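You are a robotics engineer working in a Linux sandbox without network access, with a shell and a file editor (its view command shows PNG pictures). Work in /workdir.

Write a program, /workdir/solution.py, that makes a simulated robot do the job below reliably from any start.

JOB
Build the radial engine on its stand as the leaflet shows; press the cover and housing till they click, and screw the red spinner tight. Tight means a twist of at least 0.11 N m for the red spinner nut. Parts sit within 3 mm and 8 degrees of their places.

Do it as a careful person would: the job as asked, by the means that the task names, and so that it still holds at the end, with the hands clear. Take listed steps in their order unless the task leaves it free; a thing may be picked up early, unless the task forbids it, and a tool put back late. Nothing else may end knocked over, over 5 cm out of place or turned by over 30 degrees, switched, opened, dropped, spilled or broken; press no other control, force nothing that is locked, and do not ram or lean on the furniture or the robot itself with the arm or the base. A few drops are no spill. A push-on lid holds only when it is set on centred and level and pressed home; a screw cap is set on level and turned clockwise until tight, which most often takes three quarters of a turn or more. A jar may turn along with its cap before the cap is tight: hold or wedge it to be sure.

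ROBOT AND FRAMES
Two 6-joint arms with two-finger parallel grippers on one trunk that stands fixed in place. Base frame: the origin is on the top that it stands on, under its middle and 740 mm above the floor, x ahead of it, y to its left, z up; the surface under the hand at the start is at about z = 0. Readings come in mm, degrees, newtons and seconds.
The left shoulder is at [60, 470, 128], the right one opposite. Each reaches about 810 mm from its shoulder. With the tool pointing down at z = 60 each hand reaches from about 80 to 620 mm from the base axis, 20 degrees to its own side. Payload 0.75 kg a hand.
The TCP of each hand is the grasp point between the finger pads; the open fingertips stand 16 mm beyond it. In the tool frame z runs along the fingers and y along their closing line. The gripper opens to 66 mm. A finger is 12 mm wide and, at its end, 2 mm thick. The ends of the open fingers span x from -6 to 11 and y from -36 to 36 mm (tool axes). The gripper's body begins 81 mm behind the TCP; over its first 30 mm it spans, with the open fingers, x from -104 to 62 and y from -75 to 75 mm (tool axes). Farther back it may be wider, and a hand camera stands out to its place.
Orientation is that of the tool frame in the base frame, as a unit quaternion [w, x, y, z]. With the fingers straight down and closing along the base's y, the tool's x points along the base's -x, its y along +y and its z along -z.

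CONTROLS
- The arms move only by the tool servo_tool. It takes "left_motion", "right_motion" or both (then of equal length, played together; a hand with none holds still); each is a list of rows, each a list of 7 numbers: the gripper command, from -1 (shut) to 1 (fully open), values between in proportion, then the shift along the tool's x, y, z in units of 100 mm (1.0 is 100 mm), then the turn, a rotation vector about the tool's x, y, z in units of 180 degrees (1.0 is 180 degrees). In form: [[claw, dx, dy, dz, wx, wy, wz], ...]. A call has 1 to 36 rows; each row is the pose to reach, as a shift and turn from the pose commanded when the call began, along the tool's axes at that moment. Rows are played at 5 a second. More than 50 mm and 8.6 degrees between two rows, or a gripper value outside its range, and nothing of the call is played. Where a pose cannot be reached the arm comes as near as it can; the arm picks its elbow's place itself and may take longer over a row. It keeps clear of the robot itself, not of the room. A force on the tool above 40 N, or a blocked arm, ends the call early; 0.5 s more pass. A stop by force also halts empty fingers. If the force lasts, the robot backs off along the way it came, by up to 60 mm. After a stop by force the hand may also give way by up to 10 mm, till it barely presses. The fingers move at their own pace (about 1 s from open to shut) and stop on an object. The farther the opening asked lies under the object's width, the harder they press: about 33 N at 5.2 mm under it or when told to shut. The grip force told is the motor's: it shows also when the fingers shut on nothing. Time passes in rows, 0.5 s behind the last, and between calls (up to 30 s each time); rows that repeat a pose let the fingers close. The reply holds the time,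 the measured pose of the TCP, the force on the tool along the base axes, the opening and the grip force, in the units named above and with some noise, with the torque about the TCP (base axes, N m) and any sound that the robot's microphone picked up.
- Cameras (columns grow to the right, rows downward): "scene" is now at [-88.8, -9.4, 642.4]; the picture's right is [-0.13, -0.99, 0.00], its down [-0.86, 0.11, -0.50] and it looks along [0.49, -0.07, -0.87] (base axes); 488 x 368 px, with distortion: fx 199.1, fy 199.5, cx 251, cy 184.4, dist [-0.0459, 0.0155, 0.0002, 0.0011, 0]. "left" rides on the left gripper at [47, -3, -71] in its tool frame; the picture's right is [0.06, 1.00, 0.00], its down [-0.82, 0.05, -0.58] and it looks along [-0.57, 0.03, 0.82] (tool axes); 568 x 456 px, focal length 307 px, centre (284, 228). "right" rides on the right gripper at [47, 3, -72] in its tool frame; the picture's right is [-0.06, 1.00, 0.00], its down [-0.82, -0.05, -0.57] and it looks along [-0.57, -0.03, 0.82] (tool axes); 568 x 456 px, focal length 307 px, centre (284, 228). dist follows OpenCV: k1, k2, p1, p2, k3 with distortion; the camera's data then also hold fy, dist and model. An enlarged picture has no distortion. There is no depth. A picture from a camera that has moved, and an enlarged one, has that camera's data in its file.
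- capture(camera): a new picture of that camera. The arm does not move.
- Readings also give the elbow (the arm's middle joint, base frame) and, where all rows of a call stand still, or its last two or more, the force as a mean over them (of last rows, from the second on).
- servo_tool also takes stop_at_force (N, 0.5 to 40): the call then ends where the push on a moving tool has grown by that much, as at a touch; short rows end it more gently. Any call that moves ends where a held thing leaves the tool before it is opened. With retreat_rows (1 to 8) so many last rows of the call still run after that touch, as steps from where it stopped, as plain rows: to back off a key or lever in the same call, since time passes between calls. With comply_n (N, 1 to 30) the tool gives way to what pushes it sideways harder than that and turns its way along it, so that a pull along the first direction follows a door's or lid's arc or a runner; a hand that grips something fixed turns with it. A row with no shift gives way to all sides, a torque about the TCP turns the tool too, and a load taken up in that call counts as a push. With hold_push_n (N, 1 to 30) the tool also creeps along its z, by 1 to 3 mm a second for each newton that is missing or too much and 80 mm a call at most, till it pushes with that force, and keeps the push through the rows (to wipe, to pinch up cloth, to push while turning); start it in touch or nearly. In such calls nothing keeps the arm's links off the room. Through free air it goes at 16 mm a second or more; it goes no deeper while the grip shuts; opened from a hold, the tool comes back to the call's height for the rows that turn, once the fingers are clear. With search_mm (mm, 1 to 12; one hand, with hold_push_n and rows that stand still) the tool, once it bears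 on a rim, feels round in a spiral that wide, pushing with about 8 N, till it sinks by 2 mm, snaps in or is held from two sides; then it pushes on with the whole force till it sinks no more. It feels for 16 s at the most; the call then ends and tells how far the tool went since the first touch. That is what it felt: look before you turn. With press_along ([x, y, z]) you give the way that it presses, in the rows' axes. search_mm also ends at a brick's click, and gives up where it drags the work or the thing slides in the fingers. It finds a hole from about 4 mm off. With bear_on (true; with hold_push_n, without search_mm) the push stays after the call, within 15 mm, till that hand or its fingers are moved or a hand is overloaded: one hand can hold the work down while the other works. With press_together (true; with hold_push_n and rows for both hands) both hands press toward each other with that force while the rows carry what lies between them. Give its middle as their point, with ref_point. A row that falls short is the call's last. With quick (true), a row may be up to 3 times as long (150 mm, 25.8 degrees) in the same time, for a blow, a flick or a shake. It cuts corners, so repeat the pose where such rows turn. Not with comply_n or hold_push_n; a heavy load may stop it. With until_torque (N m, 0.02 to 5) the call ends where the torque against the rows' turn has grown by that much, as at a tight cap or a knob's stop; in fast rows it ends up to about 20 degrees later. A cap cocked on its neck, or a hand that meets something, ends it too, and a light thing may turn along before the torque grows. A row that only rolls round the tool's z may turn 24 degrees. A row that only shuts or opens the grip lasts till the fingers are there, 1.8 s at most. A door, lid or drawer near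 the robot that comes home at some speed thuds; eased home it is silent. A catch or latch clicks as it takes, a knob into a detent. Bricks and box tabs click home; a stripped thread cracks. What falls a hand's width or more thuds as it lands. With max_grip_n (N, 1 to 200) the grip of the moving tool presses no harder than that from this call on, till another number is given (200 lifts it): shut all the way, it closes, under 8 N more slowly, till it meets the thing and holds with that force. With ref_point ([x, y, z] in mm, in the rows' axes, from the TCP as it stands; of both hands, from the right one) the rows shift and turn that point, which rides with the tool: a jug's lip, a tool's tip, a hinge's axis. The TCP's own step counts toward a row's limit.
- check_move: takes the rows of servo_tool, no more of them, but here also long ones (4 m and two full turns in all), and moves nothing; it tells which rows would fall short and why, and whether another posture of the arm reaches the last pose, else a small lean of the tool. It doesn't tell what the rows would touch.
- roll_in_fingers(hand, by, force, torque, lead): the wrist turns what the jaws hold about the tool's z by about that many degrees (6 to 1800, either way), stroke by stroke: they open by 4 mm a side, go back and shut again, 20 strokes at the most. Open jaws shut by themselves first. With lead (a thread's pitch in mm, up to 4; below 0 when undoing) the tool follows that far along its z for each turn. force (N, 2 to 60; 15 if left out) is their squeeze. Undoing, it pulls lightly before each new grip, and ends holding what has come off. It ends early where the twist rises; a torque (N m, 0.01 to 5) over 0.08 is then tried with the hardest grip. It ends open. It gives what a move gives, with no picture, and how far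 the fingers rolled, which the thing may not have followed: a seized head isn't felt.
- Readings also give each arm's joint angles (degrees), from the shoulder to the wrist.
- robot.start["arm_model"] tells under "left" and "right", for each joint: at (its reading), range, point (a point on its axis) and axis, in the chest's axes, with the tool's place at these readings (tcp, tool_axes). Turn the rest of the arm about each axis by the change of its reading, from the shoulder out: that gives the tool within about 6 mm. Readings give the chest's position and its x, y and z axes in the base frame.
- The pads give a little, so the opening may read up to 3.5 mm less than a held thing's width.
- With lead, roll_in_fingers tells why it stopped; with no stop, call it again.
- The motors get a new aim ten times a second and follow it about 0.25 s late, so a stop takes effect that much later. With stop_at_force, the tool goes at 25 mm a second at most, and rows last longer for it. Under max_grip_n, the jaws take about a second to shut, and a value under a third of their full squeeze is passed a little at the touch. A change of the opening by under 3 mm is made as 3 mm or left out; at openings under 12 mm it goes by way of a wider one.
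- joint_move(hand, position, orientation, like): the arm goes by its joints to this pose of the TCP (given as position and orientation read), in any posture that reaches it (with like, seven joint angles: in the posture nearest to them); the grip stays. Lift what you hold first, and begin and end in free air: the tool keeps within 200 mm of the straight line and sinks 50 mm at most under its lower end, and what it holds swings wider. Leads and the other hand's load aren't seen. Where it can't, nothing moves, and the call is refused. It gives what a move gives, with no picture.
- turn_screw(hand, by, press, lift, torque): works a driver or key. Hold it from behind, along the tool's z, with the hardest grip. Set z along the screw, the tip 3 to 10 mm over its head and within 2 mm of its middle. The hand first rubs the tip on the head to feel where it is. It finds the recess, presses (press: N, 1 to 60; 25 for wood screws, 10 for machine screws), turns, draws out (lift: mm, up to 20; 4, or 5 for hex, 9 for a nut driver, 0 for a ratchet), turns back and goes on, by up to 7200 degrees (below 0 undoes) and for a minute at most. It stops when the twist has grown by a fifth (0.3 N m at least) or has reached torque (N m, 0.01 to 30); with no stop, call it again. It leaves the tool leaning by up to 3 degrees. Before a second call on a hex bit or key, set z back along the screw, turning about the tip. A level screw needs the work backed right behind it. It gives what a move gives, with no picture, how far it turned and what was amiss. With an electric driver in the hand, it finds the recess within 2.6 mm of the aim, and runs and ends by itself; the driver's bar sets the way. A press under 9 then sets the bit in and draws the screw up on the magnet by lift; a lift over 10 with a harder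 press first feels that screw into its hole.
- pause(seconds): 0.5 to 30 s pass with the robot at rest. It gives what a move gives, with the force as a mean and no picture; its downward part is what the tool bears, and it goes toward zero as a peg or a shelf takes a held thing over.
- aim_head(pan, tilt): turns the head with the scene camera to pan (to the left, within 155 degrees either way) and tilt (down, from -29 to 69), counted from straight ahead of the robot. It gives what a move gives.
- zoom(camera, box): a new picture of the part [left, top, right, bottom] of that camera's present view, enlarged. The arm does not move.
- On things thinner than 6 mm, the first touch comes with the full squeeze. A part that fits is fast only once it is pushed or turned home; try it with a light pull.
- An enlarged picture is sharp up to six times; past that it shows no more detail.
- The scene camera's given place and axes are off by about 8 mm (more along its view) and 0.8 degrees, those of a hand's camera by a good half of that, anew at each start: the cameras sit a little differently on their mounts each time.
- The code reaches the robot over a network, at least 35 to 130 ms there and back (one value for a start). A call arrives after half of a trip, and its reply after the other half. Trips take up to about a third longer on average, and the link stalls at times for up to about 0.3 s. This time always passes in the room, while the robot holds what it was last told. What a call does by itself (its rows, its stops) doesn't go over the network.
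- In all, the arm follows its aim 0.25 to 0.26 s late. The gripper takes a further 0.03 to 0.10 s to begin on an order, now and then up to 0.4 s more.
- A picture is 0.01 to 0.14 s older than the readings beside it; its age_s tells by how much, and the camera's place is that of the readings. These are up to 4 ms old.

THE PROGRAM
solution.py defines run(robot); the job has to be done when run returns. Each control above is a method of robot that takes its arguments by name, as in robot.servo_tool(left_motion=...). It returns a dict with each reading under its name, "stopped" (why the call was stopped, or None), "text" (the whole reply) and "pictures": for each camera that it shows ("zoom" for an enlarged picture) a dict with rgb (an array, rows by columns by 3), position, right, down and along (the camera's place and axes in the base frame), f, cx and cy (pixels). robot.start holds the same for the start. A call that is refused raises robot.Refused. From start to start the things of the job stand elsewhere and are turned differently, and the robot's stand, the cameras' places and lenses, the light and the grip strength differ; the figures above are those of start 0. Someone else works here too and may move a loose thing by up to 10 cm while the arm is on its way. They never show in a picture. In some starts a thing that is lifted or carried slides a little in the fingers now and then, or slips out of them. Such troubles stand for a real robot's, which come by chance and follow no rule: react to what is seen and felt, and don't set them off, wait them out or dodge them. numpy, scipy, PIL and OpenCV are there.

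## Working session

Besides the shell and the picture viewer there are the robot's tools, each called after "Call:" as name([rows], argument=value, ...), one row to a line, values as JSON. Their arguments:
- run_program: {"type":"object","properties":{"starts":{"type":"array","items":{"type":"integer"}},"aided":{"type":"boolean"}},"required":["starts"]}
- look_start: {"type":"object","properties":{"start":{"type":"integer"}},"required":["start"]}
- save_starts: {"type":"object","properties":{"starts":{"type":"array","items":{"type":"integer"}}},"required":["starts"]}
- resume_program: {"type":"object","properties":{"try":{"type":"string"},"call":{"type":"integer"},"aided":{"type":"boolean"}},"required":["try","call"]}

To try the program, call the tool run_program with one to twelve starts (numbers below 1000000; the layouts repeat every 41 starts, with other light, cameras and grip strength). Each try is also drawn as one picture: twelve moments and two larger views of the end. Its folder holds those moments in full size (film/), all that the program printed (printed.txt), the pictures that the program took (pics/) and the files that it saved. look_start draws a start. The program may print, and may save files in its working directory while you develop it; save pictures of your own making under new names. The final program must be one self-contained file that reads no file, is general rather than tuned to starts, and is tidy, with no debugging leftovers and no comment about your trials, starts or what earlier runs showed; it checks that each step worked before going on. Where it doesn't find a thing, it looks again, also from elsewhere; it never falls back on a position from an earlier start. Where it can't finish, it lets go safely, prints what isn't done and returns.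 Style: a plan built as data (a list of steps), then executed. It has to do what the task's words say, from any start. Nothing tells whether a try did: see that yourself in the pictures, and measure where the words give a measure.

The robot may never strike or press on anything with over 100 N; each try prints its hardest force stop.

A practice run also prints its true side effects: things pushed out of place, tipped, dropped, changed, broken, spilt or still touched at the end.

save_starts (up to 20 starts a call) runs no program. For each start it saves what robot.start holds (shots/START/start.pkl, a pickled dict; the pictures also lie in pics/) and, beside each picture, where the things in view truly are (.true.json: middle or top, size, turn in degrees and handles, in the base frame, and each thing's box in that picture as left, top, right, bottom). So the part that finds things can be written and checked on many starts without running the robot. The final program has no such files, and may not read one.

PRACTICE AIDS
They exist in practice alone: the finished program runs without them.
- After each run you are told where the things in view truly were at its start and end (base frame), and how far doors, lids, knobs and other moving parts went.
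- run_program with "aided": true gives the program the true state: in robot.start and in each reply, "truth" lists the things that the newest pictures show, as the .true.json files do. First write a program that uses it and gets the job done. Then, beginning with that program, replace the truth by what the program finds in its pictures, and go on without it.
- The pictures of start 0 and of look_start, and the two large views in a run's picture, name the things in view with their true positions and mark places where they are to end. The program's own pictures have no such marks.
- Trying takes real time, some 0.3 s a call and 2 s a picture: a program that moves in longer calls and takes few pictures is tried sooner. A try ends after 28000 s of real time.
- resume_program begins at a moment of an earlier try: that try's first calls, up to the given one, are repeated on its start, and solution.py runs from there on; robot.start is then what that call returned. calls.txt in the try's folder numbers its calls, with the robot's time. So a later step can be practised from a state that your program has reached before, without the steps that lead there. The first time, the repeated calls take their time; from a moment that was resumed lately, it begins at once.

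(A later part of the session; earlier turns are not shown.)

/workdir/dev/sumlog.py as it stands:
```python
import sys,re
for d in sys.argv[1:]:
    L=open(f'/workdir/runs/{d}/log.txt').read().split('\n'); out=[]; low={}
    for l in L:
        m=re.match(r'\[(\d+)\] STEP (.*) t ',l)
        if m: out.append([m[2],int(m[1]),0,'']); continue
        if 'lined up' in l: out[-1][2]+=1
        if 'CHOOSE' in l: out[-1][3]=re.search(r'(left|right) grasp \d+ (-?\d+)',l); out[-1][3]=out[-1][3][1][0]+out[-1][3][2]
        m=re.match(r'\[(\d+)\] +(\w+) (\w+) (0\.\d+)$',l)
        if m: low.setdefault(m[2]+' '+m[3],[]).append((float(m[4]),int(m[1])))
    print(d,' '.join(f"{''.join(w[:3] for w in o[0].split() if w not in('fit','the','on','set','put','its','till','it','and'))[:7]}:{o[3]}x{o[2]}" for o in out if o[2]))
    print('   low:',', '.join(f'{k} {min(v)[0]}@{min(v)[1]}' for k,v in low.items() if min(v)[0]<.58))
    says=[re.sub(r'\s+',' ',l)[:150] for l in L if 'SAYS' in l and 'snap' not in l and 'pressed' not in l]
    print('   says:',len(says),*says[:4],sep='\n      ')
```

Call:
run_program(starts=[287,288,289,290,293,294,295,296,298,299,301,304], aided=true)

```text
start 287: the program ran to its end; ended at 971 s after 775 calls; force stops 0; side effects: none; picture: runs/047_start287/film.png
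truly, at the start (base frame, mm): finned cylinder middle [412.0, 372.0, 18.0], turned -38.0 degrees; finned cylinder middle [519.0, 304.0, 17.0], turned 137.0 degrees; finned cylinder middle [423.0, 230.0, 18.0], turned 6.0 degrees; finned cylinder middle [315.0, 415.0, 18.0], turned -14.0 degrees; finned cylinder middle [310.0, 301.0, 18.0], turned -84.0 degrees; finned cylinder middle [320.0, 209.0, 18.0], turned 93.0 degrees; finned cylinder middle [225.0, 386.0, 18.0], turned -36.0 degrees; planet gear middle [331.0, -182.0, 12.0], turned -91.0 degrees; planet gear middle [477.0, -252.0, 12.0], turned -108.0 degrees; planet gear middle [319.0, -429.0, 7.0], turned 159.0 degrees; planet gear middle [404.0, -396.0, 12.0], turned -107.0 degrees; wooden propeller middle [171.0, -311.0, 9.0], turned -166.0 degrees; crankcase cover middle [434.0, -141.0, 18.0], turned -2.0 degrees; blue gear housing middle [482.0, -351.0, 37.0], turned 112.0 degrees; red spinner nut middle [256.0, -90.0, 21.0], turned 94.0 degrees; engine stand middle [372.0, 15.0, 40.0], turned -90.0 degrees
truly, at the end (base frame, mm): finned cylinder middle [410.0, 64.0, 58.0], turned 51.0 degrees; finned cylinder middle [315.0, -11.0, 58.0], turned -155.0 degrees; finned cylinder middle [357.0, -44.0, 58.0], turned -103.0 degrees; finned cylinder middle [358.0, 77.0, 58.0], turned 102.0 degrees; finned cylinder middle [409.0, -32.0, 58.0], turned -52.0 degrees; finned cylinder middle [433.0, 16.0, 58.0], turned -1.0 degrees; finned cylinder middle [315.0, 43.0, 58.0], turned 154.0 degrees; wooden propeller middle [370.0, 16.0, 127.0], turned 88.0 degrees; crankcase cover middle [371.0, 16.0, 80.0], turned 88.0 degrees; blue gear housing middle [371.0, 16.0, 110.0], turned 68.0 degrees; red spinner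 nut middle [371.0, 16.0, 150.0], turned -57.0 degrees; grass pack middle [241.0, -655.0, 12.0], turned -91.0 degrees; putty pack middle [309.0, -655.0, 14.0], turned -90.0 degrees; red tray middle [300.0, 665.0, 14.0], turned -90.0 degrees; pigment set middle [171.0, -668.0, 17.0], turned -92.0 degrees; address label middle [330.0, -810.0, 75.0], turned -90.0 degrees
[606] put down spinner [241.56   7.95   5.     0.     0.    19.43]
[742] The spinner took 0.30 N m.
[775] The engine is built.
[775] end t 971.1 real 2076

start 288: the program ran to its end; ended at 938 s after 755 calls; force stops 0; side effects: none; picture: runs/047_start288/film.png
truly, at the start (base frame, mm): finned cylinder middle [472.0, 289.0, 18.0], turned 92.0 degrees; finned cylinder middle [421.0, 304.0, 18.0], turned -54.0 degrees; finned cylinder middle [491.0, 121.0, 18.0], turned 111.0 degrees; finned cylinder middle [509.0, 403.0, 17.0], turned 176.0 degrees; finned cylinder middle [390.0, 388.0, 18.0], turned 76.0 degrees; finned cylinder middle [398.0, 163.0, 18.0], turned 144.0 degrees; finned cylinder middle [198.0, 255.0, 18.0], turned -84.0 degrees; planet gear middle [363.0, -116.0, 12.0], turned -69.0 degrees; planet gear middle [410.0, -427.0, 7.0], turned -31.0 degrees; planet gear middle [484.0, -253.0, 12.0], turned 129.0 degrees; planet gear middle [368.0, -412.0, 12.0], turned -74.0 degrees; wooden propeller middle [219.0, -228.0, 12.0], turned -41.0 degrees; crankcase cover middle [464.0, -156.0, 18.0], turned 84.0 degrees; blue gear housing middle [502.0, -362.0, 37.0], turned 135.0 degrees; red spinner nut middle [219.0, 72.0, 21.0], turned -23.0 degrees; engine stand middle [372.0, 15.0, 40.0], turned -90.0 degrees
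truly, at the end (base frame, mm): finned cylinder middle [434.0, 16.0, 58.0], turned -1.0 degrees; finned cylinder middle [410.0, -32.0, 58.0], turned -52.0 degrees; finned cylinder middle [358.0, 76.0, 58.0], turned 103.0 degrees; finned cylinder middle [358.0, -44.0, 58.0], turned -103.0 degrees; finned cylinder middle [411.0, 64.0, 58.0], turned 51.0 degrees; finned cylinder middle [316.0, -10.0, 58.0], turned -155.0 degrees; finned cylinder middle [316.0, 43.0, 58.0], turned 154.0 degrees; wooden propeller middle [371.0, 16.0, 127.0], turned -92.0 degrees; crankcase cover middle [372.0, 16.0, 80.0], turned 178.0 degrees; blue gear housing middle [372.0, 16.0, 110.0], turned 23.0 degrees; red spinner nut middle [372.0, 16.0, 150.0], turned 80.0 degrees; grass pack middle [241.0, -655.0, 12.0], turned -91.0 degrees; putty pack middle [309.0, -655.0, 14.0], turned -90.0 degrees; red tray middle [300.0, 665.0, 14.0], turned -90.0 degrees; pigment set middle [171.0, -668.0, 17.0], turned -92.0 degrees; address label middle [330.0, -810.0, 75.0], turned -90.0 degrees
[722] The spinner took 0.12 N m.
[755] The engine is built.
[755] end t 937.7 real 2006

start 289: the program ran to its end; ended at 1009 s after 817 calls; force stops 0; side effects: none; picture: runs/047_start289/film.png
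truly, at the start (base frame, mm): finned cylinder middle [517.0, 390.0, 17.0], turned 165.0 degrees; finned cylinder middle [437.0, 355.0, 18.0], turned 93.0 degrees; finned cylinder middle [436.0, 231.0, 18.0], turned -16.0 degrees; finned cylinder middle [471.0, 284.0, 18.0], turned -25.0 degrees; finned cylinder middle [325.0, 306.0, 18.0], turned 59.0 degrees; finned cylinder middle [387.0, 171.0, 18.0], turned -47.0 degrees; finned cylinder middle [245.0, 377.0, 18.0], turned 38.0 degrees; planet gear middle [484.0, -105.0, 12.0], turned -162.0 degrees; planet gear middle [516.0, -236.0, 12.0], turned 149.0 degrees; planet gear middle [350.0, -405.0, 12.0], turned -73.0 degrees; planet gear middle [528.0, -349.0, 9.0], turned 67.0 degrees; wooden propeller middle [212.0, -173.0, 12.0], turned -40.0 degrees; crankcase cover middle [445.0, -190.0, 18.0], turned -90.0 degrees; blue gear housing middle [438.0, -426.0, 35.0], turned 80.0 degrees; red spinner nut middle [194.0, -5.0, 21.0], turned 106.0 degrees; engine stand middle [372.0, 15.0, 40.0], turned -90.0 degrees
truly, at the end (base frame, mm): finned cylinder middle [359.0, -44.0, 58.0], turned -103.0 degrees; finned cylinder middle [411.0, -32.0, 58.0], turned -51.0 degrees; finned cylinder middle [434.0, 16.0, 58.0], turned 0.0 degrees; finned cylinder middle [316.0, 43.0, 58.0], turned 154.0 degrees; finned cylinder middle [411.0, 65.0, 58.0], turned 51.0 degrees; finned cylinder middle [317.0, -11.0, 58.0], turned -154.0 degrees; finned cylinder middle [358.0, 76.0, 58.0], turned 103.0 degrees; wooden propeller middle [373.0, 16.0, 127.0], turned -91.0 degrees; crankcase cover middle [372.0, 16.0, 80.0], turned -2.0 degrees; blue gear housing middle [372.0, 16.0, 110.0], turned 20.0 degrees; red spinner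 nut middle [372.0, 16.0, 150.0], turned -125.0 degrees; grass pack middle [241.0, -655.0, 12.0], turned -91.0 degrees; putty pack middle [309.0, -655.0, 14.0], turned -90.0 degrees; pigment set middle [171.0, -668.0, 17.0], turned -92.0 degrees; red tray middle [300.0, 665.0, 14.0], turned -90.0 degrees; address label middle [330.0, -810.0, 75.0], turned -90.0 degrees
[52] Trouble: the cylinder is not where it was.
[52] failed: fit cylinder 1
[784] The spinner took 0.21 N m.
[817] The engine is built.
[817] end t 1008.5 real 2166

start 290: the program ran to its end; ended at 1074 s after 819 calls; force stops 0; side effects: none; picture: runs/047_start290/film.png
truly, at the start (base frame, mm): finned cylinder middle [330.0, 456.0, 16.0], turned -57.0 degrees; finned cylinder middle [462.0, 324.0, 18.0], turned -105.0 degrees; finned cylinder middle [354.0, 238.0, 18.0], turned 157.0 degrees; finned cylinder middle [473.0, 448.0, 17.0], turned 89.0 degrees; finned cylinder middle [528.0, 329.0, 16.0], turned 76.0 degrees; finned cylinder middle [342.0, 149.0, 18.0], turned -123.0 degrees; finned cylinder middle [222.0, 312.0, 18.0], turned 75.0 degrees; planet gear middle [323.0, -399.0, 12.0], turned 138.0 degrees; planet gear middle [323.0, -243.0, 12.0], turned -125.0 degrees; wooden propeller middle [176.0, -316.0, 7.0], turned -91.0 degrees; crankcase cover middle [420.0, -198.0, 18.0], turned -117.0 degrees; blue gear housing middle [427.0, -344.0, 37.0], turned -101.0 degrees; red spinner nut middle [277.0, 250.0, 21.0], turned -138.0 degrees; putty pack middle [309.0, -655.0, 14.0], turned -90.0 degrees; address label middle [330.0, -810.0, 75.0], turned -90.0 degrees; grass pack middle [241.0, -655.0, 12.0], turned -91.0 degrees
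truly, at the end (base frame, mm): finned cylinder middle [317.0, -8.0, 58.0], turned -155.0 degrees; finned cylinder middle [412.0, -30.0, 58.0], turned -51.0 degrees; finned cylinder middle [317.0, 45.0, 58.0], turned 154.0 degrees; finned cylinder middle [359.0, -42.0, 58.0], turned -103.0 degrees; finned cylinder middle [412.0, 67.0, 58.0], turned 51.0 degrees; finned cylinder middle [359.0, 79.0, 58.0], turned 103.0 degrees; finned cylinder middle [435.0, 19.0, 58.0], turned 1.0 degrees; wooden propeller middle [374.0, 18.0, 127.0], turned -90.0 degrees; crankcase cover middle [373.0, 18.0, 80.0], turned -2.0 degrees; blue gear housing middle [373.0, 18.0, 110.0], turned -61.0 degrees; red spinner nut middle [373.0, 18.0, 150.0], turned 0.0 degrees; grass pack middle [241.0, -655.0, 12.0], turned -91.0 degrees; putty pack middle [309.0, -655.0, 14.0], turned -90.0 degrees; red tray middle [300.0, 665.0, 14.0], turned -90.0 degrees; pigment set middle [171.0, -668.0, 17.0], turned -92.0 degrees; address label middle [330.0, -810.0, 75.0], turned -90.0 degrees
[462] Trouble: the gear is not in the fingers.
[462] failed: fit gear 3
[786] The spinner took 0.15 N m.
[819] The engine is built.
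[819] end t 1074.4 real 2145

start 293: the program ran to its end; ended at 1018 s after 786 calls; force stops 0; side effects: none; picture: runs/047_start293/film.png
truly, at the start (base frame, mm): finned cylinder middle [501.0, 333.0, 18.0], turned -122.0 degrees; finned cylinder middle [359.0, 426.0, 18.0], turned -48.0 degrees; finned cylinder middle [463.0, 183.0, 18.0], turned -84.0 degrees; finned cylinder middle [358.0, 298.0, 18.0], turned 119.0 degrees; finned cylinder middle [489.0, 453.0, 16.0], turned 138.0 degrees; finned cylinder middle [394.0, 181.0, 18.0], turned 2.0 degrees; finned cylinder middle [280.0, 429.0, 18.0], turned 101.0 degrees; planet gear middle [485.0, 76.0, 12.0], turned -135.0 degrees; planet gear middle [524.0, -275.0, 10.0], turned -116.0 degrees; planet gear middle [315.0, -301.0, 12.0], turned -63.0 degrees; planet gear middle [463.0, -419.0, 10.0], turned 70.0 degrees; wooden propeller middle [236.0, -181.0, 12.0], turned 21.0 degrees; crankcase cover middle [440.0, -166.0, 18.0], turned 39.0 degrees; blue gear housing middle [412.0, -311.0, 37.0], turned 149.0 degrees; red spinner nut middle [203.0, 128.0, 21.0], turned 106.0 degrees; engine stand middle [372.0, 15.0, 40.0], turned -90.0 degrees
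truly, at the end (base frame, mm): finned cylinder middle [412.0, -31.0, 58.0], turned -51.0 degrees; finned cylinder middle [317.0, 44.0, 58.0], turned 154.0 degrees; finned cylinder middle [317.0, -10.0, 58.0], turned -154.0 degrees; finned cylinder middle [359.0, -44.0, 58.0], turned -102.0 degrees; finned cylinder middle [358.0, 77.0, 58.0], turned 103.0 degrees; finned cylinder middle [411.0, 66.0, 58.0], turned 53.0 degrees; finned cylinder middle [434.0, 18.0, 58.0], turned 1.0 degrees; wooden propeller middle [373.0, 16.0, 127.0], turned 88.0 degrees; crankcase cover middle [373.0, 17.0, 80.0], turned 88.0 degrees; blue gear housing middle [373.0, 17.0, 110.0], turned 141.0 degrees; red spinner nut middle [373.0, 17.0, 150.0], turned -99.0 degrees; putty pack middle [309.0, -655.0, 14.0], turned -90.0 degrees; grass pack middle [241.0, -655.0, 12.0], turned -91.0 degrees; red tray middle [300.0, 665.0, 14.0], turned -90.0 degrees; pigment set middle [171.0, -668.0, 17.0], turned -92.0 degrees; address label middle [330.0, -810.0, 75.0], turned -90.0 degrees
[751] The spinner took 0.17 N m.
[786] The engine is built.
[786] end t 1018.4 real 2159

start 294: the program ran to its end; ended at 986 s after 734 calls; force stops 0; side effects: none; picture: runs/047_start294/film.png
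truly, at the start (base frame, mm): finned cylinder middle [528.0, 323.0, 16.0], turned 54.0 degrees; finned cylinder middle [501.0, 458.0, 16.0], turned -76.0 degrees; finned cylinder middle [469.0, 151.0, 18.0], turned -33.0 degrees; finned cylinder middle [340.0, 453.0, 16.0], turned 143.0 degrees; finned cylinder middle [423.0, 361.0, 18.0], turned -174.0 degrees; finned cylinder middle [385.0, 159.0, 18.0], turned -108.0 degrees; finned cylinder middle [250.0, 144.0, 18.0], turned 150.0 degrees; planet gear middle [504.0, -48.0, 12.0], turned -136.0 degrees; planet gear middle [389.0, -260.0, 12.0], turned 6.0 degrees; planet gear middle [372.0, -344.0, 12.0], turned 52.0 degrees; planet gear middle [351.0, -398.0, 12.0], turned -172.0 degrees; wooden propeller middle [189.0, -264.0, 12.0], turned 127.0 degrees; crankcase cover middle [445.0, -190.0, 18.0], turned -90.0 degrees; blue gear housing middle [528.0, -327.0, 36.0], turned -117.0 degrees; red spinner nut middle [226.0, 263.0, 21.0], turned -26.0 degrees; engine stand middle [372.0, 15.0, 40.0], turned -90.0 degrees
truly, at the end (base frame, mm): finned cylinder middle [409.0, 64.0, 58.0], turned 51.0 degrees; finned cylinder middle [314.0, 44.0, 58.0], turned 153.0 degrees; finned cylinder middle [355.0, -44.0, 58.0], turned -103.0 degrees; finned cylinder middle [407.0, -33.0, 58.0], turned -52.0 degrees; finned cylinder middle [357.0, 77.0, 58.0], turned 102.0 degrees; finned cylinder middle [313.0, -10.0, 58.0], turned -155.0 degrees; wooden propeller middle [370.0, 17.0, 127.0], turned -94.0 degrees; crankcase cover middle [369.0, 16.0, 80.0], turned -3.0 degrees; blue gear housing middle [369.0, 16.0, 110.0], turned -173.0 degrees; red spinner nut middle [369.0, 16.0, 150.0], turned 58.0 degrees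; grass pack middle [241.0, -655.0, 12.0], turned -91.0 degrees; putty pack middle [309.0, -655.0, 14.0], turned -90.0 degrees; pigment set middle [171.0, -668.0, 17.0], turned -92.0 degrees; red tray middle [300.0, 665.0, 14.0], turned -90.0 degrees; address label middle [330.0, -810.0, 75.0], turned -90.0 degrees; wheel set middle [100.0, -668.0, 15.0], turned -90.0 degrees
[713] The spinner took 0.14 N m.
[734] The engine is built.
[734] end t 986.2 real 2120

start 295: the program ran to its end; ended at 978 s after 753 calls; force stops 0; side effects: none; picture: runs/047_start295/film.png
truly, at the start (base frame, mm): finned cylinder middle [493.0, 461.0, 16.0], turned -66.0 degrees; finned cylinder middle [315.0, 293.0, 18.0], turned 46.0 degrees; finned cylinder middle [448.0, 171.0, 18.0], turned 22.0 degrees; finned cylinder middle [354.0, 420.0, 18.0], turned 25.0 degrees; finned cylinder middle [583.0, 383.0, 13.0], turned -134.0 degrees; finned cylinder middle [497.0, 109.0, 18.0], turned -91.0 degrees; finned cylinder middle [70.0, 174.0, 13.0], turned -131.0 degrees; planet gear middle [330.0, 172.0, 12.0], turned 17.0 degrees; planet gear middle [359.0, -384.0, 12.0], turned -154.0 degrees; planet gear middle [533.0, -244.0, 7.0], turned 73.0 degrees; planet gear middle [312.0, -349.0, 12.0], turned 124.0 degrees; wooden propeller middle [197.0, -212.0, 12.0], turned -58.0 degrees; crankcase cover middle [430.0, -205.0, 18.0], turned -179.0 degrees; blue gear housing middle [455.0, -404.0, 37.0], turned -131.0 degrees; red spinner nut middle [249.0, 105.0, 21.0], turned -154.0 degrees; engine stand middle [372.0, 15.0, 40.0], turned -90.0 degrees
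truly, at the end (base frame, mm): finned cylinder middle [434.0, 15.0, 58.0], turned -1.0 degrees; finned cylinder middle [316.0, -11.0, 58.0], turned -155.0 degrees; finned cylinder middle [411.0, 64.0, 58.0], turned 51.0 degrees; finned cylinder middle [359.0, 76.0, 58.0], turned 103.0 degrees; finned cylinder middle [357.0, -45.0, 58.0], turned -104.0 degrees; finned cylinder middle [410.0, -34.0, 58.0], turned -52.0 degrees; finned cylinder middle [316.0, 43.0, 58.0], turned 154.0 degrees; wooden propeller middle [371.0, 15.0, 127.0], turned 86.0 degrees; crankcase cover middle [372.0, 15.0, 80.0], turned -93.0 degrees; blue gear housing middle [372.0, 15.0, 110.0], turned -170.0 degrees; red spinner nut middle [372.0, 15.0, 150.0], turned 0.0 degrees; putty pack middle [309.0, -655.0, 14.0], turned -90.0 degrees; grass pack middle [241.0, -655.0, 12.0], turned -91.0 degrees; red tray middle [300.0, 665.0, 14.0], turned -90.0 degrees; pigment set middle [171.0, -668.0, 17.0], turned -92.0 degrees; address label middle [330.0, -810.0, 75.0], turned -90.0 degrees
[720] The spinner took 0.20 N m.
[753] The engine is built.
[753] end t 977.6 real 2087

start 296: the program ran to its end; ended at 1057 s after 812 calls; force stops 0; side effects: none; picture: runs/047_start296/film.png
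truly, at the start (base frame, mm): finned cylinder middle [314.0, 447.0, 17.0], turned 137.0 degrees; finned cylinder middle [499.0, 288.0, 18.0], turned 26.0 degrees; finned cylinder middle [453.0, 163.0, 18.0], turned -13.0 degrees; finned cylinder middle [346.0, 366.0, 18.0], turned 125.0 degrees; finned cylinder middle [452.0, 409.0, 18.0], turned -15.0 degrees; finned cylinder middle [452.0, 226.0, 18.0], turned -26.0 degrees; finned cylinder middle [311.0, 210.0, 18.0], turned -148.0 degrees; planet gear middle [336.0, -130.0, 12.0], turned 31.0 degrees; planet gear middle [364.0, -391.0, 12.0], turned 108.0 degrees; planet gear middle [348.0, -264.0, 12.0], turned -90.0 degrees; planet gear middle [396.0, -344.0, 12.0], turned -171.0 degrees; wooden propeller middle [205.0, -229.0, 12.0], turned -23.0 degrees; crankcase cover middle [445.0, -190.0, 18.0], turned -90.0 degrees; blue gear housing middle [503.0, -313.0, 37.0], turned -21.0 degrees; red spinner nut middle [184.0, -42.0, 19.0], turned -153.0 degrees; engine stand middle [372.0, 15.0, 40.0], turned -90.0 degrees
truly, at the end (base frame, mm): finned cylinder middle [316.0, -12.0, 58.0], turned -154.0 degrees; finned cylinder middle [358.0, -46.0, 58.0], turned -103.0 degrees; finned cylinder middle [411.0, -34.0, 58.0], turned -52.0 degrees; finned cylinder middle [358.0, 75.0, 58.0], turned 103.0 degrees; finned cylinder middle [316.0, 42.0, 58.0], turned 154.0 degrees; finned cylinder middle [411.0, 63.0, 58.0], turned 51.0 degrees; wooden propeller middle [372.0, 15.0, 127.0], turned -88.0 degrees; crankcase cover middle [372.0, 15.0, 80.0], turned -2.0 degrees; blue gear housing middle [372.0, 15.0, 110.0], turned -8.0 degrees; red spinner nut middle [372.0, 15.0, 150.0], turned 16.0 degrees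; grass pack middle [241.0, -655.0, 12.0], turned -91.0 degrees; putty pack middle [309.0, -655.0, 14.0], turned -90.0 degrees; pigment set middle [171.0, -668.0, 17.0], turned -92.0 degrees; red tray middle [300.0, 665.0, 14.0], turned -90.0 degrees; address label middle [330.0, -810.0, 75.0], turned -90.0 degrees; wheel set middle [100.0, -668.0, 15.0], turned -90.0 degrees
[775] The spinner took 0.12 N m.
[812] The engine is built.
[812] end t 1057.4 real 2173

start 298: the program ran to its end; ended at 1004 s after 806 calls; force stops 0; side effects: none; picture: runs/047_start298/film.png
truly, at the start (base frame, mm): finned cylinder middle [517.0, 438.0, 17.0], turned -90.0 degrees; finned cylinder middle [312.0, 269.0, 18.0], turned 54.0 degrees; finned cylinder middle [327.0, 189.0, 18.0], turned -107.0 degrees; finned cylinder middle [462.0, 297.0, 18.0], turned -39.0 degrees; finned cylinder middle [454.0, 423.0, 18.0], turned 111.0 degrees; finned cylinder middle [395.0, 199.0, 18.0], turned -169.0 degrees; finned cylinder middle [236.0, 237.0, 18.0], turned 135.0 degrees; planet gear middle [326.0, -160.0, 12.0], turned -46.0 degrees; planet gear middle [519.0, -341.0, 12.0], turned 62.0 degrees; planet gear middle [339.0, -404.0, 12.0], turned 43.0 degrees; planet gear middle [532.0, -301.0, 7.0], turned -71.0 degrees; wooden propeller middle [180.0, -21.0, 10.0], turned -67.0 degrees; crankcase cover middle [439.0, -210.0, 18.0], turned 22.0 degrees; blue gear housing middle [429.0, -422.0, 36.0], turned -9.0 degrees; red spinner nut middle [236.0, 457.0, 18.0], turned -75.0 degrees; engine stand middle [372.0, 15.0, 40.0], turned -90.0 degrees
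truly, at the end (base frame, mm): finned cylinder middle [309.0, 44.0, 58.0], turned 155.0 degrees; finned cylinder middle [404.0, 66.0, 58.0], turned 52.0 degrees; finned cylinder middle [351.0, 78.0, 58.0], turned 103.0 degrees; finned cylinder middle [404.0, -30.0, 58.0], turned -51.0 degrees; finned cylinder middle [309.0, -9.0, 58.0], turned -155.0 degrees; finned cylinder middle [351.0, -43.0, 58.0], turned -104.0 degrees; wooden propeller middle [365.0, 18.0, 127.0], turned 93.0 degrees; crankcase cover middle [365.0, 18.0, 80.0], turned 88.0 degrees; blue gear housing middle [365.0, 18.0, 110.0], turned -55.0 degrees; red spinner nut middle [365.0, 18.0, 150.0], turned -31.0 degrees; grass pack middle [241.0, -655.0, 12.0], turned -91.0 degrees; putty pack middle [309.0, -655.0, 14.0], turned -90.0 degrees; red tray middle [300.0, 665.0, 14.0], turned -90.0 degrees; pigment set middle [171.0, -668.0, 17.0], turned -92.0 degrees; address label middle [330.0, -810.0, 75.0], turned -90.0 degrees; wheel set middle [100.0, -668.0, 15.0], turned -90.0 degrees
[597] Trouble: it found no way there; nothing moved.
[597] failed: start the spinner on its thread
[771] The spinner took 0.22 N m.
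[806] The engine is built.
[806] end t 1004.5 real 2085

start 299: the program ran to its end; ended at 1009 s after 846 calls; force stops 0; side effects: none; picture: runs/047_start299/film.png
truly, at the start (base frame, mm): finned cylinder middle [442.0, 267.0, 18.0], turned -16.0 degrees; finned cylinder middle [504.0, 378.0, 18.0], turned -173.0 degrees; finned cylinder middle [457.0, 159.0, 18.0], turned -60.0 degrees; finned cylinder middle [324.0, 457.0, 13.0], turned 2.0 degrees; finned cylinder middle [404.0, 331.0, 18.0], turned 18.0 degrees; finned cylinder middle [330.0, 212.0, 18.0], turned -136.0 degrees; finned cylinder middle [243.0, 91.0, 18.0], turned -103.0 degrees; planet gear middle [317.0, -118.0, 12.0], turned 44.0 degrees; planet gear middle [360.0, -378.0, 12.0], turned 38.0 degrees; planet gear middle [415.0, -422.0, 9.0], turned 69.0 degrees; planet gear middle [417.0, -382.0, 12.0], turned -83.0 degrees; wooden propeller middle [197.0, -255.0, 12.0], turned -116.0 degrees; crankcase cover middle [463.0, -149.0, 18.0], turned 78.0 degrees; blue gear housing middle [429.0, -272.0, 37.0], turned -104.0 degrees; red spinner nut middle [230.0, -59.0, 21.0], turned 25.0 degrees; engine stand middle [372.0, 15.0, 40.0], turned -90.0 degrees
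truly, at the end (base frame, mm): finned cylinder middle [432.0, 16.0, 58.0], turned 0.0 degrees; finned cylinder middle [314.0, -12.0, 58.0], turned -153.0 degrees; finned cylinder middle [409.0, -32.0, 58.0], turned -51.0 degrees; finned cylinder middle [356.0, 76.0, 58.0], turned 103.0 degrees; finned cylinder middle [408.0, 64.0, 58.0], turned 52.0 degrees; finned cylinder middle [357.0, -45.0, 58.0], turned -101.0 degrees; finned cylinder middle [314.0, 43.0, 58.0], turned 154.0 degrees; wooden propeller middle [370.0, 15.0, 127.0], turned 88.0 degrees; crankcase cover middle [370.0, 16.0, 80.0], turned 178.0 degrees; blue gear housing middle [371.0, 15.0, 110.0], turned -74.0 degrees; red spinner nut middle [371.0, 15.0, 150.0], turned 166.0 degrees; grass pack middle [241.0, -655.0, 12.0], turned -91.0 degrees; putty pack middle [309.0, -655.0, 14.0], turned -90.0 degrees; pigment set middle [171.0, -668.0, 17.0], turned -92.0 degrees; red tray middle [300.0, 665.0, 14.0], turned -90.0 degrees; address label middle [330.0, -810.0, 75.0], turned -90.0 degrees
[278] Trouble: the cylinder has turned in the fingers.
[278] failed: fit cylinder 7
[290] put down cylinder [251.57 105.82   5.     0.     0.   -40.51]
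[657] Trouble: the spinner has turned in the fingers.
[657] failed: start the spinner on its thread
[670] put down spinner [251.01 106.04   5.     0.     0.    -0.32]
[827] The spinner took 0.30 N m.
[846] The engine is built.
[846] end t 1009.1 real 2210

start 301: the program ran to its end; ended at 1035 s after 777 calls; force stops 0; side effects: none; picture: runs/047_start301/film.png
truly, at the start (base frame, mm): finned cylinder middle [430.0, 447.0, 17.0], turned -146.0 degrees; finned cylinder middle [330.0, 261.0, 18.0], turned 178.0 degrees; finned cylinder middle [446.0, 139.0, 18.0], turned 149.0 degrees; finned cylinder middle [341.0, 333.0, 18.0], turned 96.0 degrees; finned cylinder middle [497.0, 414.0, 18.0], turned 77.0 degrees; finned cylinder middle [417.0, 217.0, 18.0], turned 151.0 degrees; finned cylinder middle [304.0, 423.0, 18.0], turned 151.0 degrees; planet gear middle [441.0, -107.0, 12.0], turned 69.0 degrees; planet gear middle [328.0, -273.0, 12.0], turned 54.0 degrees; planet gear middle [402.0, -361.0, 12.0], turned -21.0 degrees; planet gear middle [387.0, -295.0, 12.0], turned -12.0 degrees; wooden propeller middle [210.0, -275.0, 12.0], turned -62.0 degrees; crankcase cover middle [445.0, -190.0, 18.0], turned -90.0 degrees; blue gear housing middle [478.0, -371.0, 37.0], turned 158.0 degrees; red spinner nut middle [195.0, 93.0, 21.0], turned -55.0 degrees; engine stand middle [372.0, 15.0, 40.0], turned -90.0 degrees
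truly, at the end (base frame, mm): finned cylinder middle [410.0, -33.0, 58.0], turned -51.0 degrees; finned cylinder middle [358.0, 76.0, 58.0], turned 102.0 degrees; finned cylinder middle [410.0, 63.0, 58.0], turned 52.0 degrees; finned cylinder middle [316.0, 42.0, 58.0], turned 154.0 degrees; finned cylinder middle [316.0, -11.0, 58.0], turned -155.0 degrees; finned cylinder middle [433.0, 15.0, 58.0], turned 0.0 degrees; finned cylinder middle [358.0, -45.0, 58.0], turned -103.0 degrees; wooden propeller middle [371.0, 15.0, 127.0], turned 88.0 degrees; crankcase cover middle [371.0, 15.0, 80.0], turned -2.0 degrees; blue gear housing middle [371.0, 15.0, 110.0], turned 115.0 degrees; red spinner nut middle [371.0, 15.0, 150.0], turned 117.0 degrees; putty pack middle [309.0, -655.0, 14.0], turned -90.0 degrees; grass pack middle [241.0, -655.0, 12.0], turned -91.0 degrees; red tray middle [300.0, 665.0, 14.0], turned -90.0 degrees; pigment set middle [171.0, -668.0, 17.0], turned -92.0 degrees; address label middle [330.0, -810.0, 75.0], turned -90.0 degrees
[742] The spinner took 0.23 N m.
[777] The engine is built.
[777] end t 1034.9 real 2161

start 304: the program ran to its end; ended at 924 s after 762 calls; force stops 0; side effects: none; picture: runs/047_start304/film.png
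truly, at the start (base frame, mm): finned cylinder middle [350.0, 464.0, 16.0], turned -87.0 degrees; finned cylinder middle [533.0, 318.0, 15.0], turned 99.0 degrees; finned cylinder middle [451.0, 222.0, 18.0], turned -52.0 degrees; finned cylinder middle [462.0, 453.0, 16.0], turned 119.0 degrees; finned cylinder middle [431.0, 370.0, 18.0], turned -66.0 degrees; finned cylinder middle [362.0, 182.0, 18.0], turned 171.0 degrees; finned cylinder middle [227.0, 454.0, 16.0], turned -97.0 degrees; planet gear middle [356.0, -189.0, 12.0], turned -177.0 degrees; planet gear middle [316.0, -267.0, 12.0], turned -111.0 degrees; wooden propeller middle [220.0, -37.0, 12.0], turned -85.0 degrees; crankcase cover middle [445.0, -190.0, 18.0], turned -90.0 degrees; blue gear housing middle [425.0, -323.0, 37.0], turned 28.0 degrees; red spinner nut middle [208.0, 240.0, 21.0], turned 168.0 degrees; engine stand middle [372.0, 15.0, 40.0], turned -90.0 degrees; cream work board middle [355.0, 15.0, 3.0], turned -90.0 degrees; radial engine leaflet middle [636.0, 39.0, 133.0], turned -91.0 degrees
truly, at the end (base frame, mm): finned cylinder middle [316.0, -11.0, 58.0], turned -154.0 degrees; finned cylinder middle [358.0, 76.0, 58.0], turned 103.0 degrees; finned cylinder middle [434.0, 16.0, 58.0], turned 0.0 degrees; finned cylinder middle [410.0, -32.0, 58.0], turned -51.0 degrees; finned cylinder middle [316.0, 43.0, 58.0], turned 154.0 degrees; finned cylinder middle [358.0, -44.0, 58.0], turned -103.0 degrees; finned cylinder middle [410.0, 64.0, 58.0], turned 50.0 degrees; wooden propeller middle [371.0, 16.0, 127.0], turned -92.0 degrees; crankcase cover middle [371.0, 16.0, 80.0], turned -2.0 degrees; blue gear housing middle [371.0, 16.0, 110.0], turned 45.0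 degrees; red spinner nut middle [371.0, 16.0, 150.0], turned -26.0 degrees; grass pack middle [241.0, -655.0, 12.0], turned -91.0 degrees; putty pack middle [309.0, -655.0, 14.0], turned -90.0 degrees; red tray middle [300.0, 665.0, 14.0], turned -90.0 degrees; pigment set middle [171.0, -668.0, 17.0], turned -92.0 degrees; address label middle [330.0, -810.0, 75.0], turned -90.0 degrees
[727] The spinner took 0.30 N m.
[762] The engine is built.
[762] end t 924.4 real 1998
```

```bash
cd /workdir && python3 dev/sumlog.py $(ls runs | grep 047) 2>&1 | cut -c1-260
```

```text
047_start287 cyl1:l0x1 cyl2:l0x1 cyl3:l0x1 cyl4:l-10x1 cyl5:l18x1 cyl6:l18x1 cyl7:l18x1 cov:r10x1 gea1:r-10x1 gea2:r-10x1 gea3:r18x1 gea4:r18x1 hou:r-10x2 pro:r-18x1 staspit:l0x1
   low: see_engine stand 0.52@713, see_both stand 0.57@241
   says:
      3
      [721] servo_tool SAYS ['stopped in row 24 (left hand): the torque grew by the amount asked; the commanded pose is now the measured one']
      [735] servo_tool SAYS ['stopped in row 7 (left hand): the torque grew by the amount asked; the commanded pose is now the measured one']
      [737] servo_tool SAYS ['stopped in row 3 (left hand): the torque grew by the amount asked; the commanded pose is now the measured one']
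047_start288 cyl1:l0x1 cyl2:l0x1 cyl3:l0x1 cyl4:l18x1 cyl5:l18x1 cyl6:l-18x1 cyl7:l-10x1 cov:r10x1 gea1:r-10x1 gea2:r-10x1 gea3:r18x1 gea4:r18x1 hou:r-10x1 pro:r-18x3 staspit:l0x1
   low: see_engine stand 0.52@665, see_both stand 0.54@272
   says:
      0
047_start289 cyl1:l0x1 cyl2:l0x1 cyl3:l0x1 cyl4:l0x1 cyl5:l10x1 cyl6:l18x1 cyl7:l-10x1 cov:r10x1 gea1:r-10x1 gea2:r-10x1 gea3:r18x1 gea4:r18x1 hou:r-10x1 pro:r-18x4 staspit:l0x1
   low: locate cylinder 0.19@49, see_engine stand 0.54@764
   says:
      2
      [746] servo_tool SAYS ['stopped in row 25 (left hand): the torque grew by the amount asked; the commanded pose is now the measured one']
      [759] servo_tool SAYS ['stopped in row 2 (left hand): the torque grew by the amount asked; the commanded pose is now the measured one']
047_start290 cyl1:l0x1 cyl2:l0x1 cyl3:l0x1 cyl4:l-10x1 cyl5:l18x1 cyl6:l18x2 cyl7:l18x2 cov:r10x1 gea1:r-10x1 gea2:r-10x1 gea3:r18x1 gea4:l0x1 hou:r-10x2 pro:r-18x1 staspit:l0x1
   low: see_engine stand 0.47@755, see_both stand 0.47@243
   says:
      1
      [781] servo_tool SAYS ['stopped in row 8 (left hand): the torque grew by the amount asked; the commanded pose is now the measured one']
047_start293 cyl1:l0x1 cyl2:l0x1 cyl3:l0x1 cyl4:l0x1 cyl5:l18x1 cyl6:l18x2 cyl7:l18x1 cov:r10x1 gea1:r-10x1 gea2:r-18x1 gea3:r-26x1 gea4:l18x1 hou:r-10x1 pro:r-18x1 staspit:l0x1
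   low: see_engine stand 0.54@733, locate gear 0.52@439
   says:
      1
      [630] servo_tool SAYS ['heard: pop']
047_start294 cyl1:l0x1 cyl2:l0x1 cyl3:l0x1 cyl4:l0x1 cyl5:l18x1 cyl6:l18x1 cyl7:l18x1 cov:r10x1 gea1:r-10x1 gea2:r-10x1 gea3:r18x1 gea4:r18x1 hou:r-10x2 pro:r-18x1 staspit:l0x1
   low: see_engine stand 0.56@445
   says:
      1
      [677] servo_tool SAYS ['stopped in row 27 (left hand): the torque grew by the amount asked; the commanded pose is now the measured one']
047_start295 cyl1:l0x1 cyl2:l0x1 cyl3:l0x1 cyl4:l0x1 cyl5:l10x1 cyl6:l10x1 cyl7:l18x1 cov:r10x1 gea1:r-10x1 gea2:r-10x1 gea3:l10x1 gea4:r18x1 hou:r-10x2 pro:r-18x1 staspit:l0x1
   low: see_engine stand 0.53@254, see_both stand 0.48@254
   says:
      1
      [697] servo_tool SAYS ['stopped in row 26 (left hand): the torque grew by the amount asked; the commanded pose is now the measured one']
047_start296 cyl1:l0x1 cyl2:l0x1 cyl3:l0x1 cyl4:l-10x2 cyl5:l18x2 cyl6:l18x1 cyl7:l18x1 cov:r10x1 gea1:r-10x1 gea2:r-10x1 gea3:r18x1 gea4:r18x1 hou:r-10x2 pro:r-18x1 staspit:l0x1
   low: see_engine stand 0.55@354, see_seat spinner 0.56@669
   says:
      1
      [770] servo_tool SAYS ['stopped in row 6 (left hand): the torque grew by the amount asked; the commanded pose is now the measured one']
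047_start298 cyl1:l0x1 cyl2:l0x1 cyl3:l0x1 cyl4:l0x1 cyl5:l10x1 cyl6:l18x1 cyl7:l-18x1 cov:r10x1 gea1:r-10x1 gea2:r-10x2 gea3:r18x1 gea4:r18x1 hou:r-10x2 pro:l-10x1 staspit:l0x2
   low: see_engine stand 0.55@442, see_both stand 0.56@442
   says:
      1
      [748] servo_tool SAYS ['stopped in row 26 (left hand): the torque grew by the amount asked; the commanded pose is now the measured one']
047_start299 cyl1:l0x1 cyl2:l0x1 cyl3:l0x1 cyl4:l0x1 cyl5:l18x1 cyl6:l18x1 cyl7:l18x1 cov:r10x1 gea1:r-10x1 gea2:r-10x1 gea3:r18x1 gea4:r18x1 hou:r-18x2 pro:r-18x2 staspit:l0x1 staspit:l0x1
   low: see_engine stand 0.53@530, see_both stand 0.0@550
   says:
      4
      [713] servo_tool SAYS ['heard: pop, pop']
      [806] servo_tool SAYS ['stopped in row 24 (left hand): the torque grew by the amount asked; the commanded pose is now the measured one']
      [820] servo_tool SAYS ['stopped in row 7 (left hand): the torque grew by the amount asked; the commanded pose is now the measured one']
      [822] servo_tool SAYS ['stopped in row 3 (left hand): the torque grew by the amount asked; the commanded pose is now the measured one']
047_start301 cyl1:l0x1 cyl2:l0x1 cyl3:l0x1 cyl4:l18x1 cyl5:l-18x1 cyl6:l-18x1 cyl7:l-18x1 cov:r10x1 gea1:r-10x1 gea2:r-10x1 gea3:r18x2 gea4:r18x1 hou:r-10x1 pro:r-18x2 staspit:l0x1
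   low: see_engine stand 0.51@688
   says:
      0
047_start304 cyl1:l0x1 cyl2:l0x1 cyl3:l0x1 cyl4:l-26x1 cyl5:l10x1 cyl6:l18x1 cyl7:l18x1 cov:r10x1 gea1:r-10x1 gea2:r-10x1 gea3:r18x1 gea4:r18x1 hou:r-10x2 pro:l10x3 staspit:l0x1
   low: see_engine stand 0.51@683, see_both stand 0.48@439, locate cover 0.54@305
   says:
      3
      [706] servo_tool SAYS ['stopped in row 26 (left hand): the torque grew by the amount asked; the commanded pose is now the measured one']
      [720] servo_tool SAYS ['stopped in row 8 (left hand): the torque grew by the amount asked; the commanded pose is now the measured one']
      [722] servo_tool SAYS ['stopped in row 3 (left hand): the torque grew by the amount asked; the commanded pose is now the measured one']
```

```bash
cd /workdir && cat dev/tight.py; python3 dev/tight.py 047 | cut -c1-250; cat dev/pops.py; python3 dev/pops.py | tail -30 | cut -c1-250
```

```text
import re,glob,sys,numpy as np
for d in sorted(glob.glob(f'/workdir/runs/{sys.argv[1]}_start*')):
    L=open(d+'/log.txt').read()
    if 'STEP screw' not in L: continue
    L=L[L.index('STEP screw'):].split('\n'); fr=[]; out=[]; down=[]; last=None
    for l in L:
        m=re.search(r'roll \((?:np.float64\()?(-?[\d.]+)\)?, ([\d.]+)\) (\w+) (\S+) (\S+) (\S+)',l)
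        if m:
            a,pace,ok,q,t,z=m.groups(); t=float(t); last=pace
            if pace=='22': fr.append(abs(t))
            elif pace=='12': down.append(f'{abs(t):.2f}' if ok=='True' else 'STOP')
            else: out.append([abs(t) if ok=='True' else None,float(z),''])
        m=re.search(r'nut-housing (\S+)',l)
        if m and last=='3.2': out[-1][2]=m[1]
        if m and last=='12': down.append(f'<{m[1]}>')
        m=re.search(r'push \((\d+),\) \[ *\S+ +\S+ +(\S+?) *\]',l)
        if m: out.append(f'|{m[1]}@{float(m[2]):.0f}')
        if 'took' in l: break
    f=np.median(fr)
    print(d[-12:],f'fr {f:.2f} down',*down[-4:],'\n      ',*[o if isinstance(o,str) else ('STOP' if o[0] is None else f'{(o[0]-f)*100:.0f}')+f'({o[1]-135:.0f})<{o[2][:-2]}>' for o in out])
047_start287 fr 0.11 down 0.15 <139.0> STOP <238.0> 
       |9@137 STOP(1)<235> STOP(1)<235>
047_start288 fr 0.08 down 0.07 <351.0> 0.27 <64.0> 
       |9@139 10(3)<60> 10(1)<57> 13(1)<57> |9@138 12(2)<57> 12(-0)<57>
047_start289 fr 0.09 down STOP <215.0> STOP <224.0> 
       |9@134 15(-1)<216> 10(-2)<216> 21(-3)<215> 26(-4)<215>
047_start290 fr 0.11 down 0.13 <348.0> 0.25 <76.0> 
       |9@133 12(-2)<69> 16(-2)<63> STOP(-2)<61>
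047_start293 fr 0.12 down 0.11 <36.0> 0.21 <120.0> 
       |10@109 |16@110 |9@138 12(1)<119> 18(1)<120> 17(-0)<120>
047_start294 fr 0.09 down 0.15 <169.0> STOP <231.0> 
       |9@132 17(-3)<231> 13(-4)<231> 9(-5)<231> 10(-6)<231> |9@137 14(1)<231>
047_start295 fr 0.07 down 0.11 <99.0> STOP <188.0> 
       |9@135 14(-0)<171> 20(-1)<169> 21(-2)<169>
047_start296 fr 0.10 down 0.14 <304.0> 0.10 <62.0> 
       |9@138 10(3)<40> 5(1)<29> 12(-0)<24> |9@134 STOP(-2)<24>
047_start298 fr 0.08 down 0.10 <330.0> STOP <30.0> 
       |9@138 16(3)<24> 22(1)<24> 25(1)<24>
047_start299 fr 0.11 down 0.15 <144.0> STOP <242.0> 
       |10@110 |16@110 |22@110 |9@135 STOP(-1)<240> STOP(-1)<240>
047_start301 fr 0.08 down 0.09 <278.0> 0.10 <48.0> 
       |9@134 6(-1)<31> 14(-2)<12> 22(-3)<2> 22(-3)<2>
047_start304 fr 0.08 down 0.07 <222.0> STOP <291.0> 
       |9@137 STOP(2)<289> STOP(2)<289>
import re,sys,glob,numpy as np
for d in sorted(glob.glob('runs/04*')):
    L=open(d+'/log.txt').read().split('\n'); held=None; out=[]
    on=False
    for i,l in enumerate(L):
        if 'STEP start the spinner' in l: on=True
        if not on: continue
        m=re.search(r'held \[(.*?)\]',l)
        if m: held=np.array(m[1].split(),float)
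        if '   roll (' in l and held is not None:
            a=np.radians(held[5]); x=held[0]*np.cos(a)+held[1]*np.sin(a)-3.5; y=-held[0]*np.sin(a)+held[1]*np.cos(a)
            print(d[5:],f'off {x:5.1f} {y:5.1f} z {held[2]:4.1f} tilt {np.hypot(*held[3:5]):4.1f}','POP' if 'pop' in L[i-1] else '', ' later pops',sum('pop' in x for x in L[i:])); break
042_start214 off  -0.3   0.1 z  1.0 tilt  0.1   later pops 0
042_start216 off  -1.2   0.1 z  4.3 tilt  0.8   later pops 0
042_start218 off   0.3   0.0 z  1.4 tilt  1.1   later pops 0
042_start219 off  -1.5   0.0 z  1.6 tilt  0.2   later pops 0
042_start221 off   1.1   0.2 z  4.6 tilt  0.5   later pops 0
042_start223 off  -0.1  -0.0 z  1.2 tilt  0.3   later pops 0
043_start207 off   3.0   0.3 z  0.2 tilt  1.5 POP  later pops 0
043_start209 off   0.4   0.1 z  3.1 tilt  0.3   later pops 0
043_start210 off  -1.5   0.1 z  5.3 tilt  0.7   later pops 0
043_start213 off   1.4  -0.2 z  2.0 tilt  0.1   later pops 0
043_start215 off   0.8   0.0 z  3.4 tilt  2.1   later pops 0
043_start217 off   2.5   0.3 z  0.6 tilt  0.8 POP  later pops 0
043_start220 off   0.8   0.0 z  4.3 tilt  0.7   later pops 0
043_start222 off   1.0   0.1 z  2.8 tilt  0.8   later pops 1
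043_start224 off   4.3   0.0 z  0.2 tilt  2.8 POP  later pops 0
043_start246 off   0.6  -0.1 z  3.7 tilt  0.4   later pops 0
043_start247 off   0.9  -0.1 z  2.0 tilt  0.2   later pops 0
043_start253 off   0.3   0.1 z  2.2 tilt  0.3   later pops 0
047_start287 off  -0.4  -0.0 z  2.2 tilt  0.5   later pops 0
047_start288 off  -0.9  -0.0 z  2.9 tilt  0.4   later pops 0
047_start289 off   0.8   0.2 z  0.8 tilt  0.5   later pops 0
047_start290 off  -0.5  -0.0 z  1.4 tilt  2.1   later pops 0
047_start293 off   2.0   0.0 z  1.0 tilt  0.2 POP  later pops 0
047_start294 off  -0.9   0.2 z  2.5 tilt  1.9   later pops 0
047_start295 off  -0.1   0.1 z  2.4 tilt  0.4   later pops 0
047_start296 off   1.6  -0.0 z  1.6 tilt  0.7   later pops 0
047_start298 off   0.6   0.1 z  3.2 tilt  0.7   later pops 0
047_start299 off   2.3   0.2 z  2.1 tilt  0.3 POP  later pops 0
047_start301 off   0.8   0.1 z  2.0 tilt  0.2   later pops 0
047_start304 off  -0.1   0.0 z  1.6 tilt  0.4   later pops 0
```

```bash
cd /workdir && awk -F'[][]' '$2>=588 && $2<=660' runs/047_start298/log.txt | grep -v 'true ' | cut -c1-200 | head -70
```

```text
[588]       locate spinner 0.73
[588]   CHOOSE spinner [230.06 452.72   2.44  -9.8    1.54  13.48] seat 0 left grasp 60 0
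[591]       locate spinner 0.88
[591]   CHOOSE spinner [230.51 452.4    3.27 -12.44   1.7   13.79] seat 0 left grasp 60 0
[595]    home_in [-0.15  0.45  0.73 -0.06  0.28 -0.23] [ 0.9 -1.4  2.3]
[597] REFUSED joint_move it found no way there; nothing moved
[597] Trouble: it found no way there; nothing moved.
[597] failed: start the spinner on its thread
[597] STEP unload t 743.8 real 1457
[597] STEP open_hands t 743.8 real 1457
[599]    grip (56.0,) 55.9
[601] STEP find the stand and the parts t 747.8 real 1459
[613]    found all stand [370.43  15.46   0.     0.     0.     0.04]
[613]        spinner [236. 455.   5.   0.   0.   0.]
[613] STEP review t 754.4 real 1471
[613] STEP look for hidden parts t 754.4 real 1471
[613] STEP start the spinner on its thread t 754.4 real 1471
[613]   CHOOSE spinner [235.72 454.67   5.     0.     0.     0.05] seat 0 left grasp 30 0
[616]       locate spinner 0.85
[616]   CHOOSE spinner [232.62 451.62   2.53 -13.05  -0.95  -7.19] seat 0 left grasp 90 0
[619]       locate spinner 0.92
[619]   CHOOSE spinner [232.61 451.6    3.39 -13.12  -1.7  -17.44] seat 0 left grasp 90 0
[621]    home_in [ 0.34  0.14  0.07  0.31 -0.32  0.24] [ 0.7 -1.7  3.5]
[623]    home_in [-0.28  0.32 -0.37 -0.23  0.04 -0.16] [ 1.1 -1.1  4. ]
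[624]    grip (0,) 27.0
[628]       see_load spinner 0.84
[628]    held [ -1.72   4.42   3.32   0.35  -0.2  109.42] 27.0
[639]    home_in [ 0.54  0.1  -0.95  0.24  0.16  0.06] [ 0.3 -1.   3.1]
[641]       see_load spinner 0.66
[641]    held [ -1.66   4.38   3.33   0.17   0.02 108.82] 27.0
[641]       see_engine stand 0.76
[641]    both: stand [370.62  14.48   0.73  -0.15  -0.13   0.02] rel [ 0.03  0.04 17.19  0.25  0.1   0.56]
[647]    lined up [-0.24  0.25  4.7   0.19  0.37  0.37]
[648]    sink [8.7] [-5.1  5.8  3.4] load z 142.0
[650]       see_load spinner 0.65
[650]    held [ -1.33   3.87   3.31  -0.68  -0.23 107.64] 27.0
[650]       see_engine stand 0.69
[650]    both: stand [365.34  17.25   0.51  -0.15   0.     0.36] rel [-6.12  0.43  6.73  0.06  0.71  1.18]
[654]    home_in [ 0.23  0.56 -0.41 -0.06  0.02  0.  ] [ 0.5 -0.8  4. ]
[656]       see_load spinner 0.68
[656]    held [ -1.35   3.88   3.28  -0.66  -0.22 107.93] 27.0
[656]       see_engine stand 0.70
[656]    both: stand [364.76  17.03   0.58  -0.11   0.03   0.38] rel [ 0.2  -0.16 17.38  0.06 -0.02 -0.3 ]
[658]    lined up [-0.09 -0.15  4.18  0.16  0.32  0.03]
[659]    sink [8.2] [-2.3  1.7  3.9] load z 141.2
```

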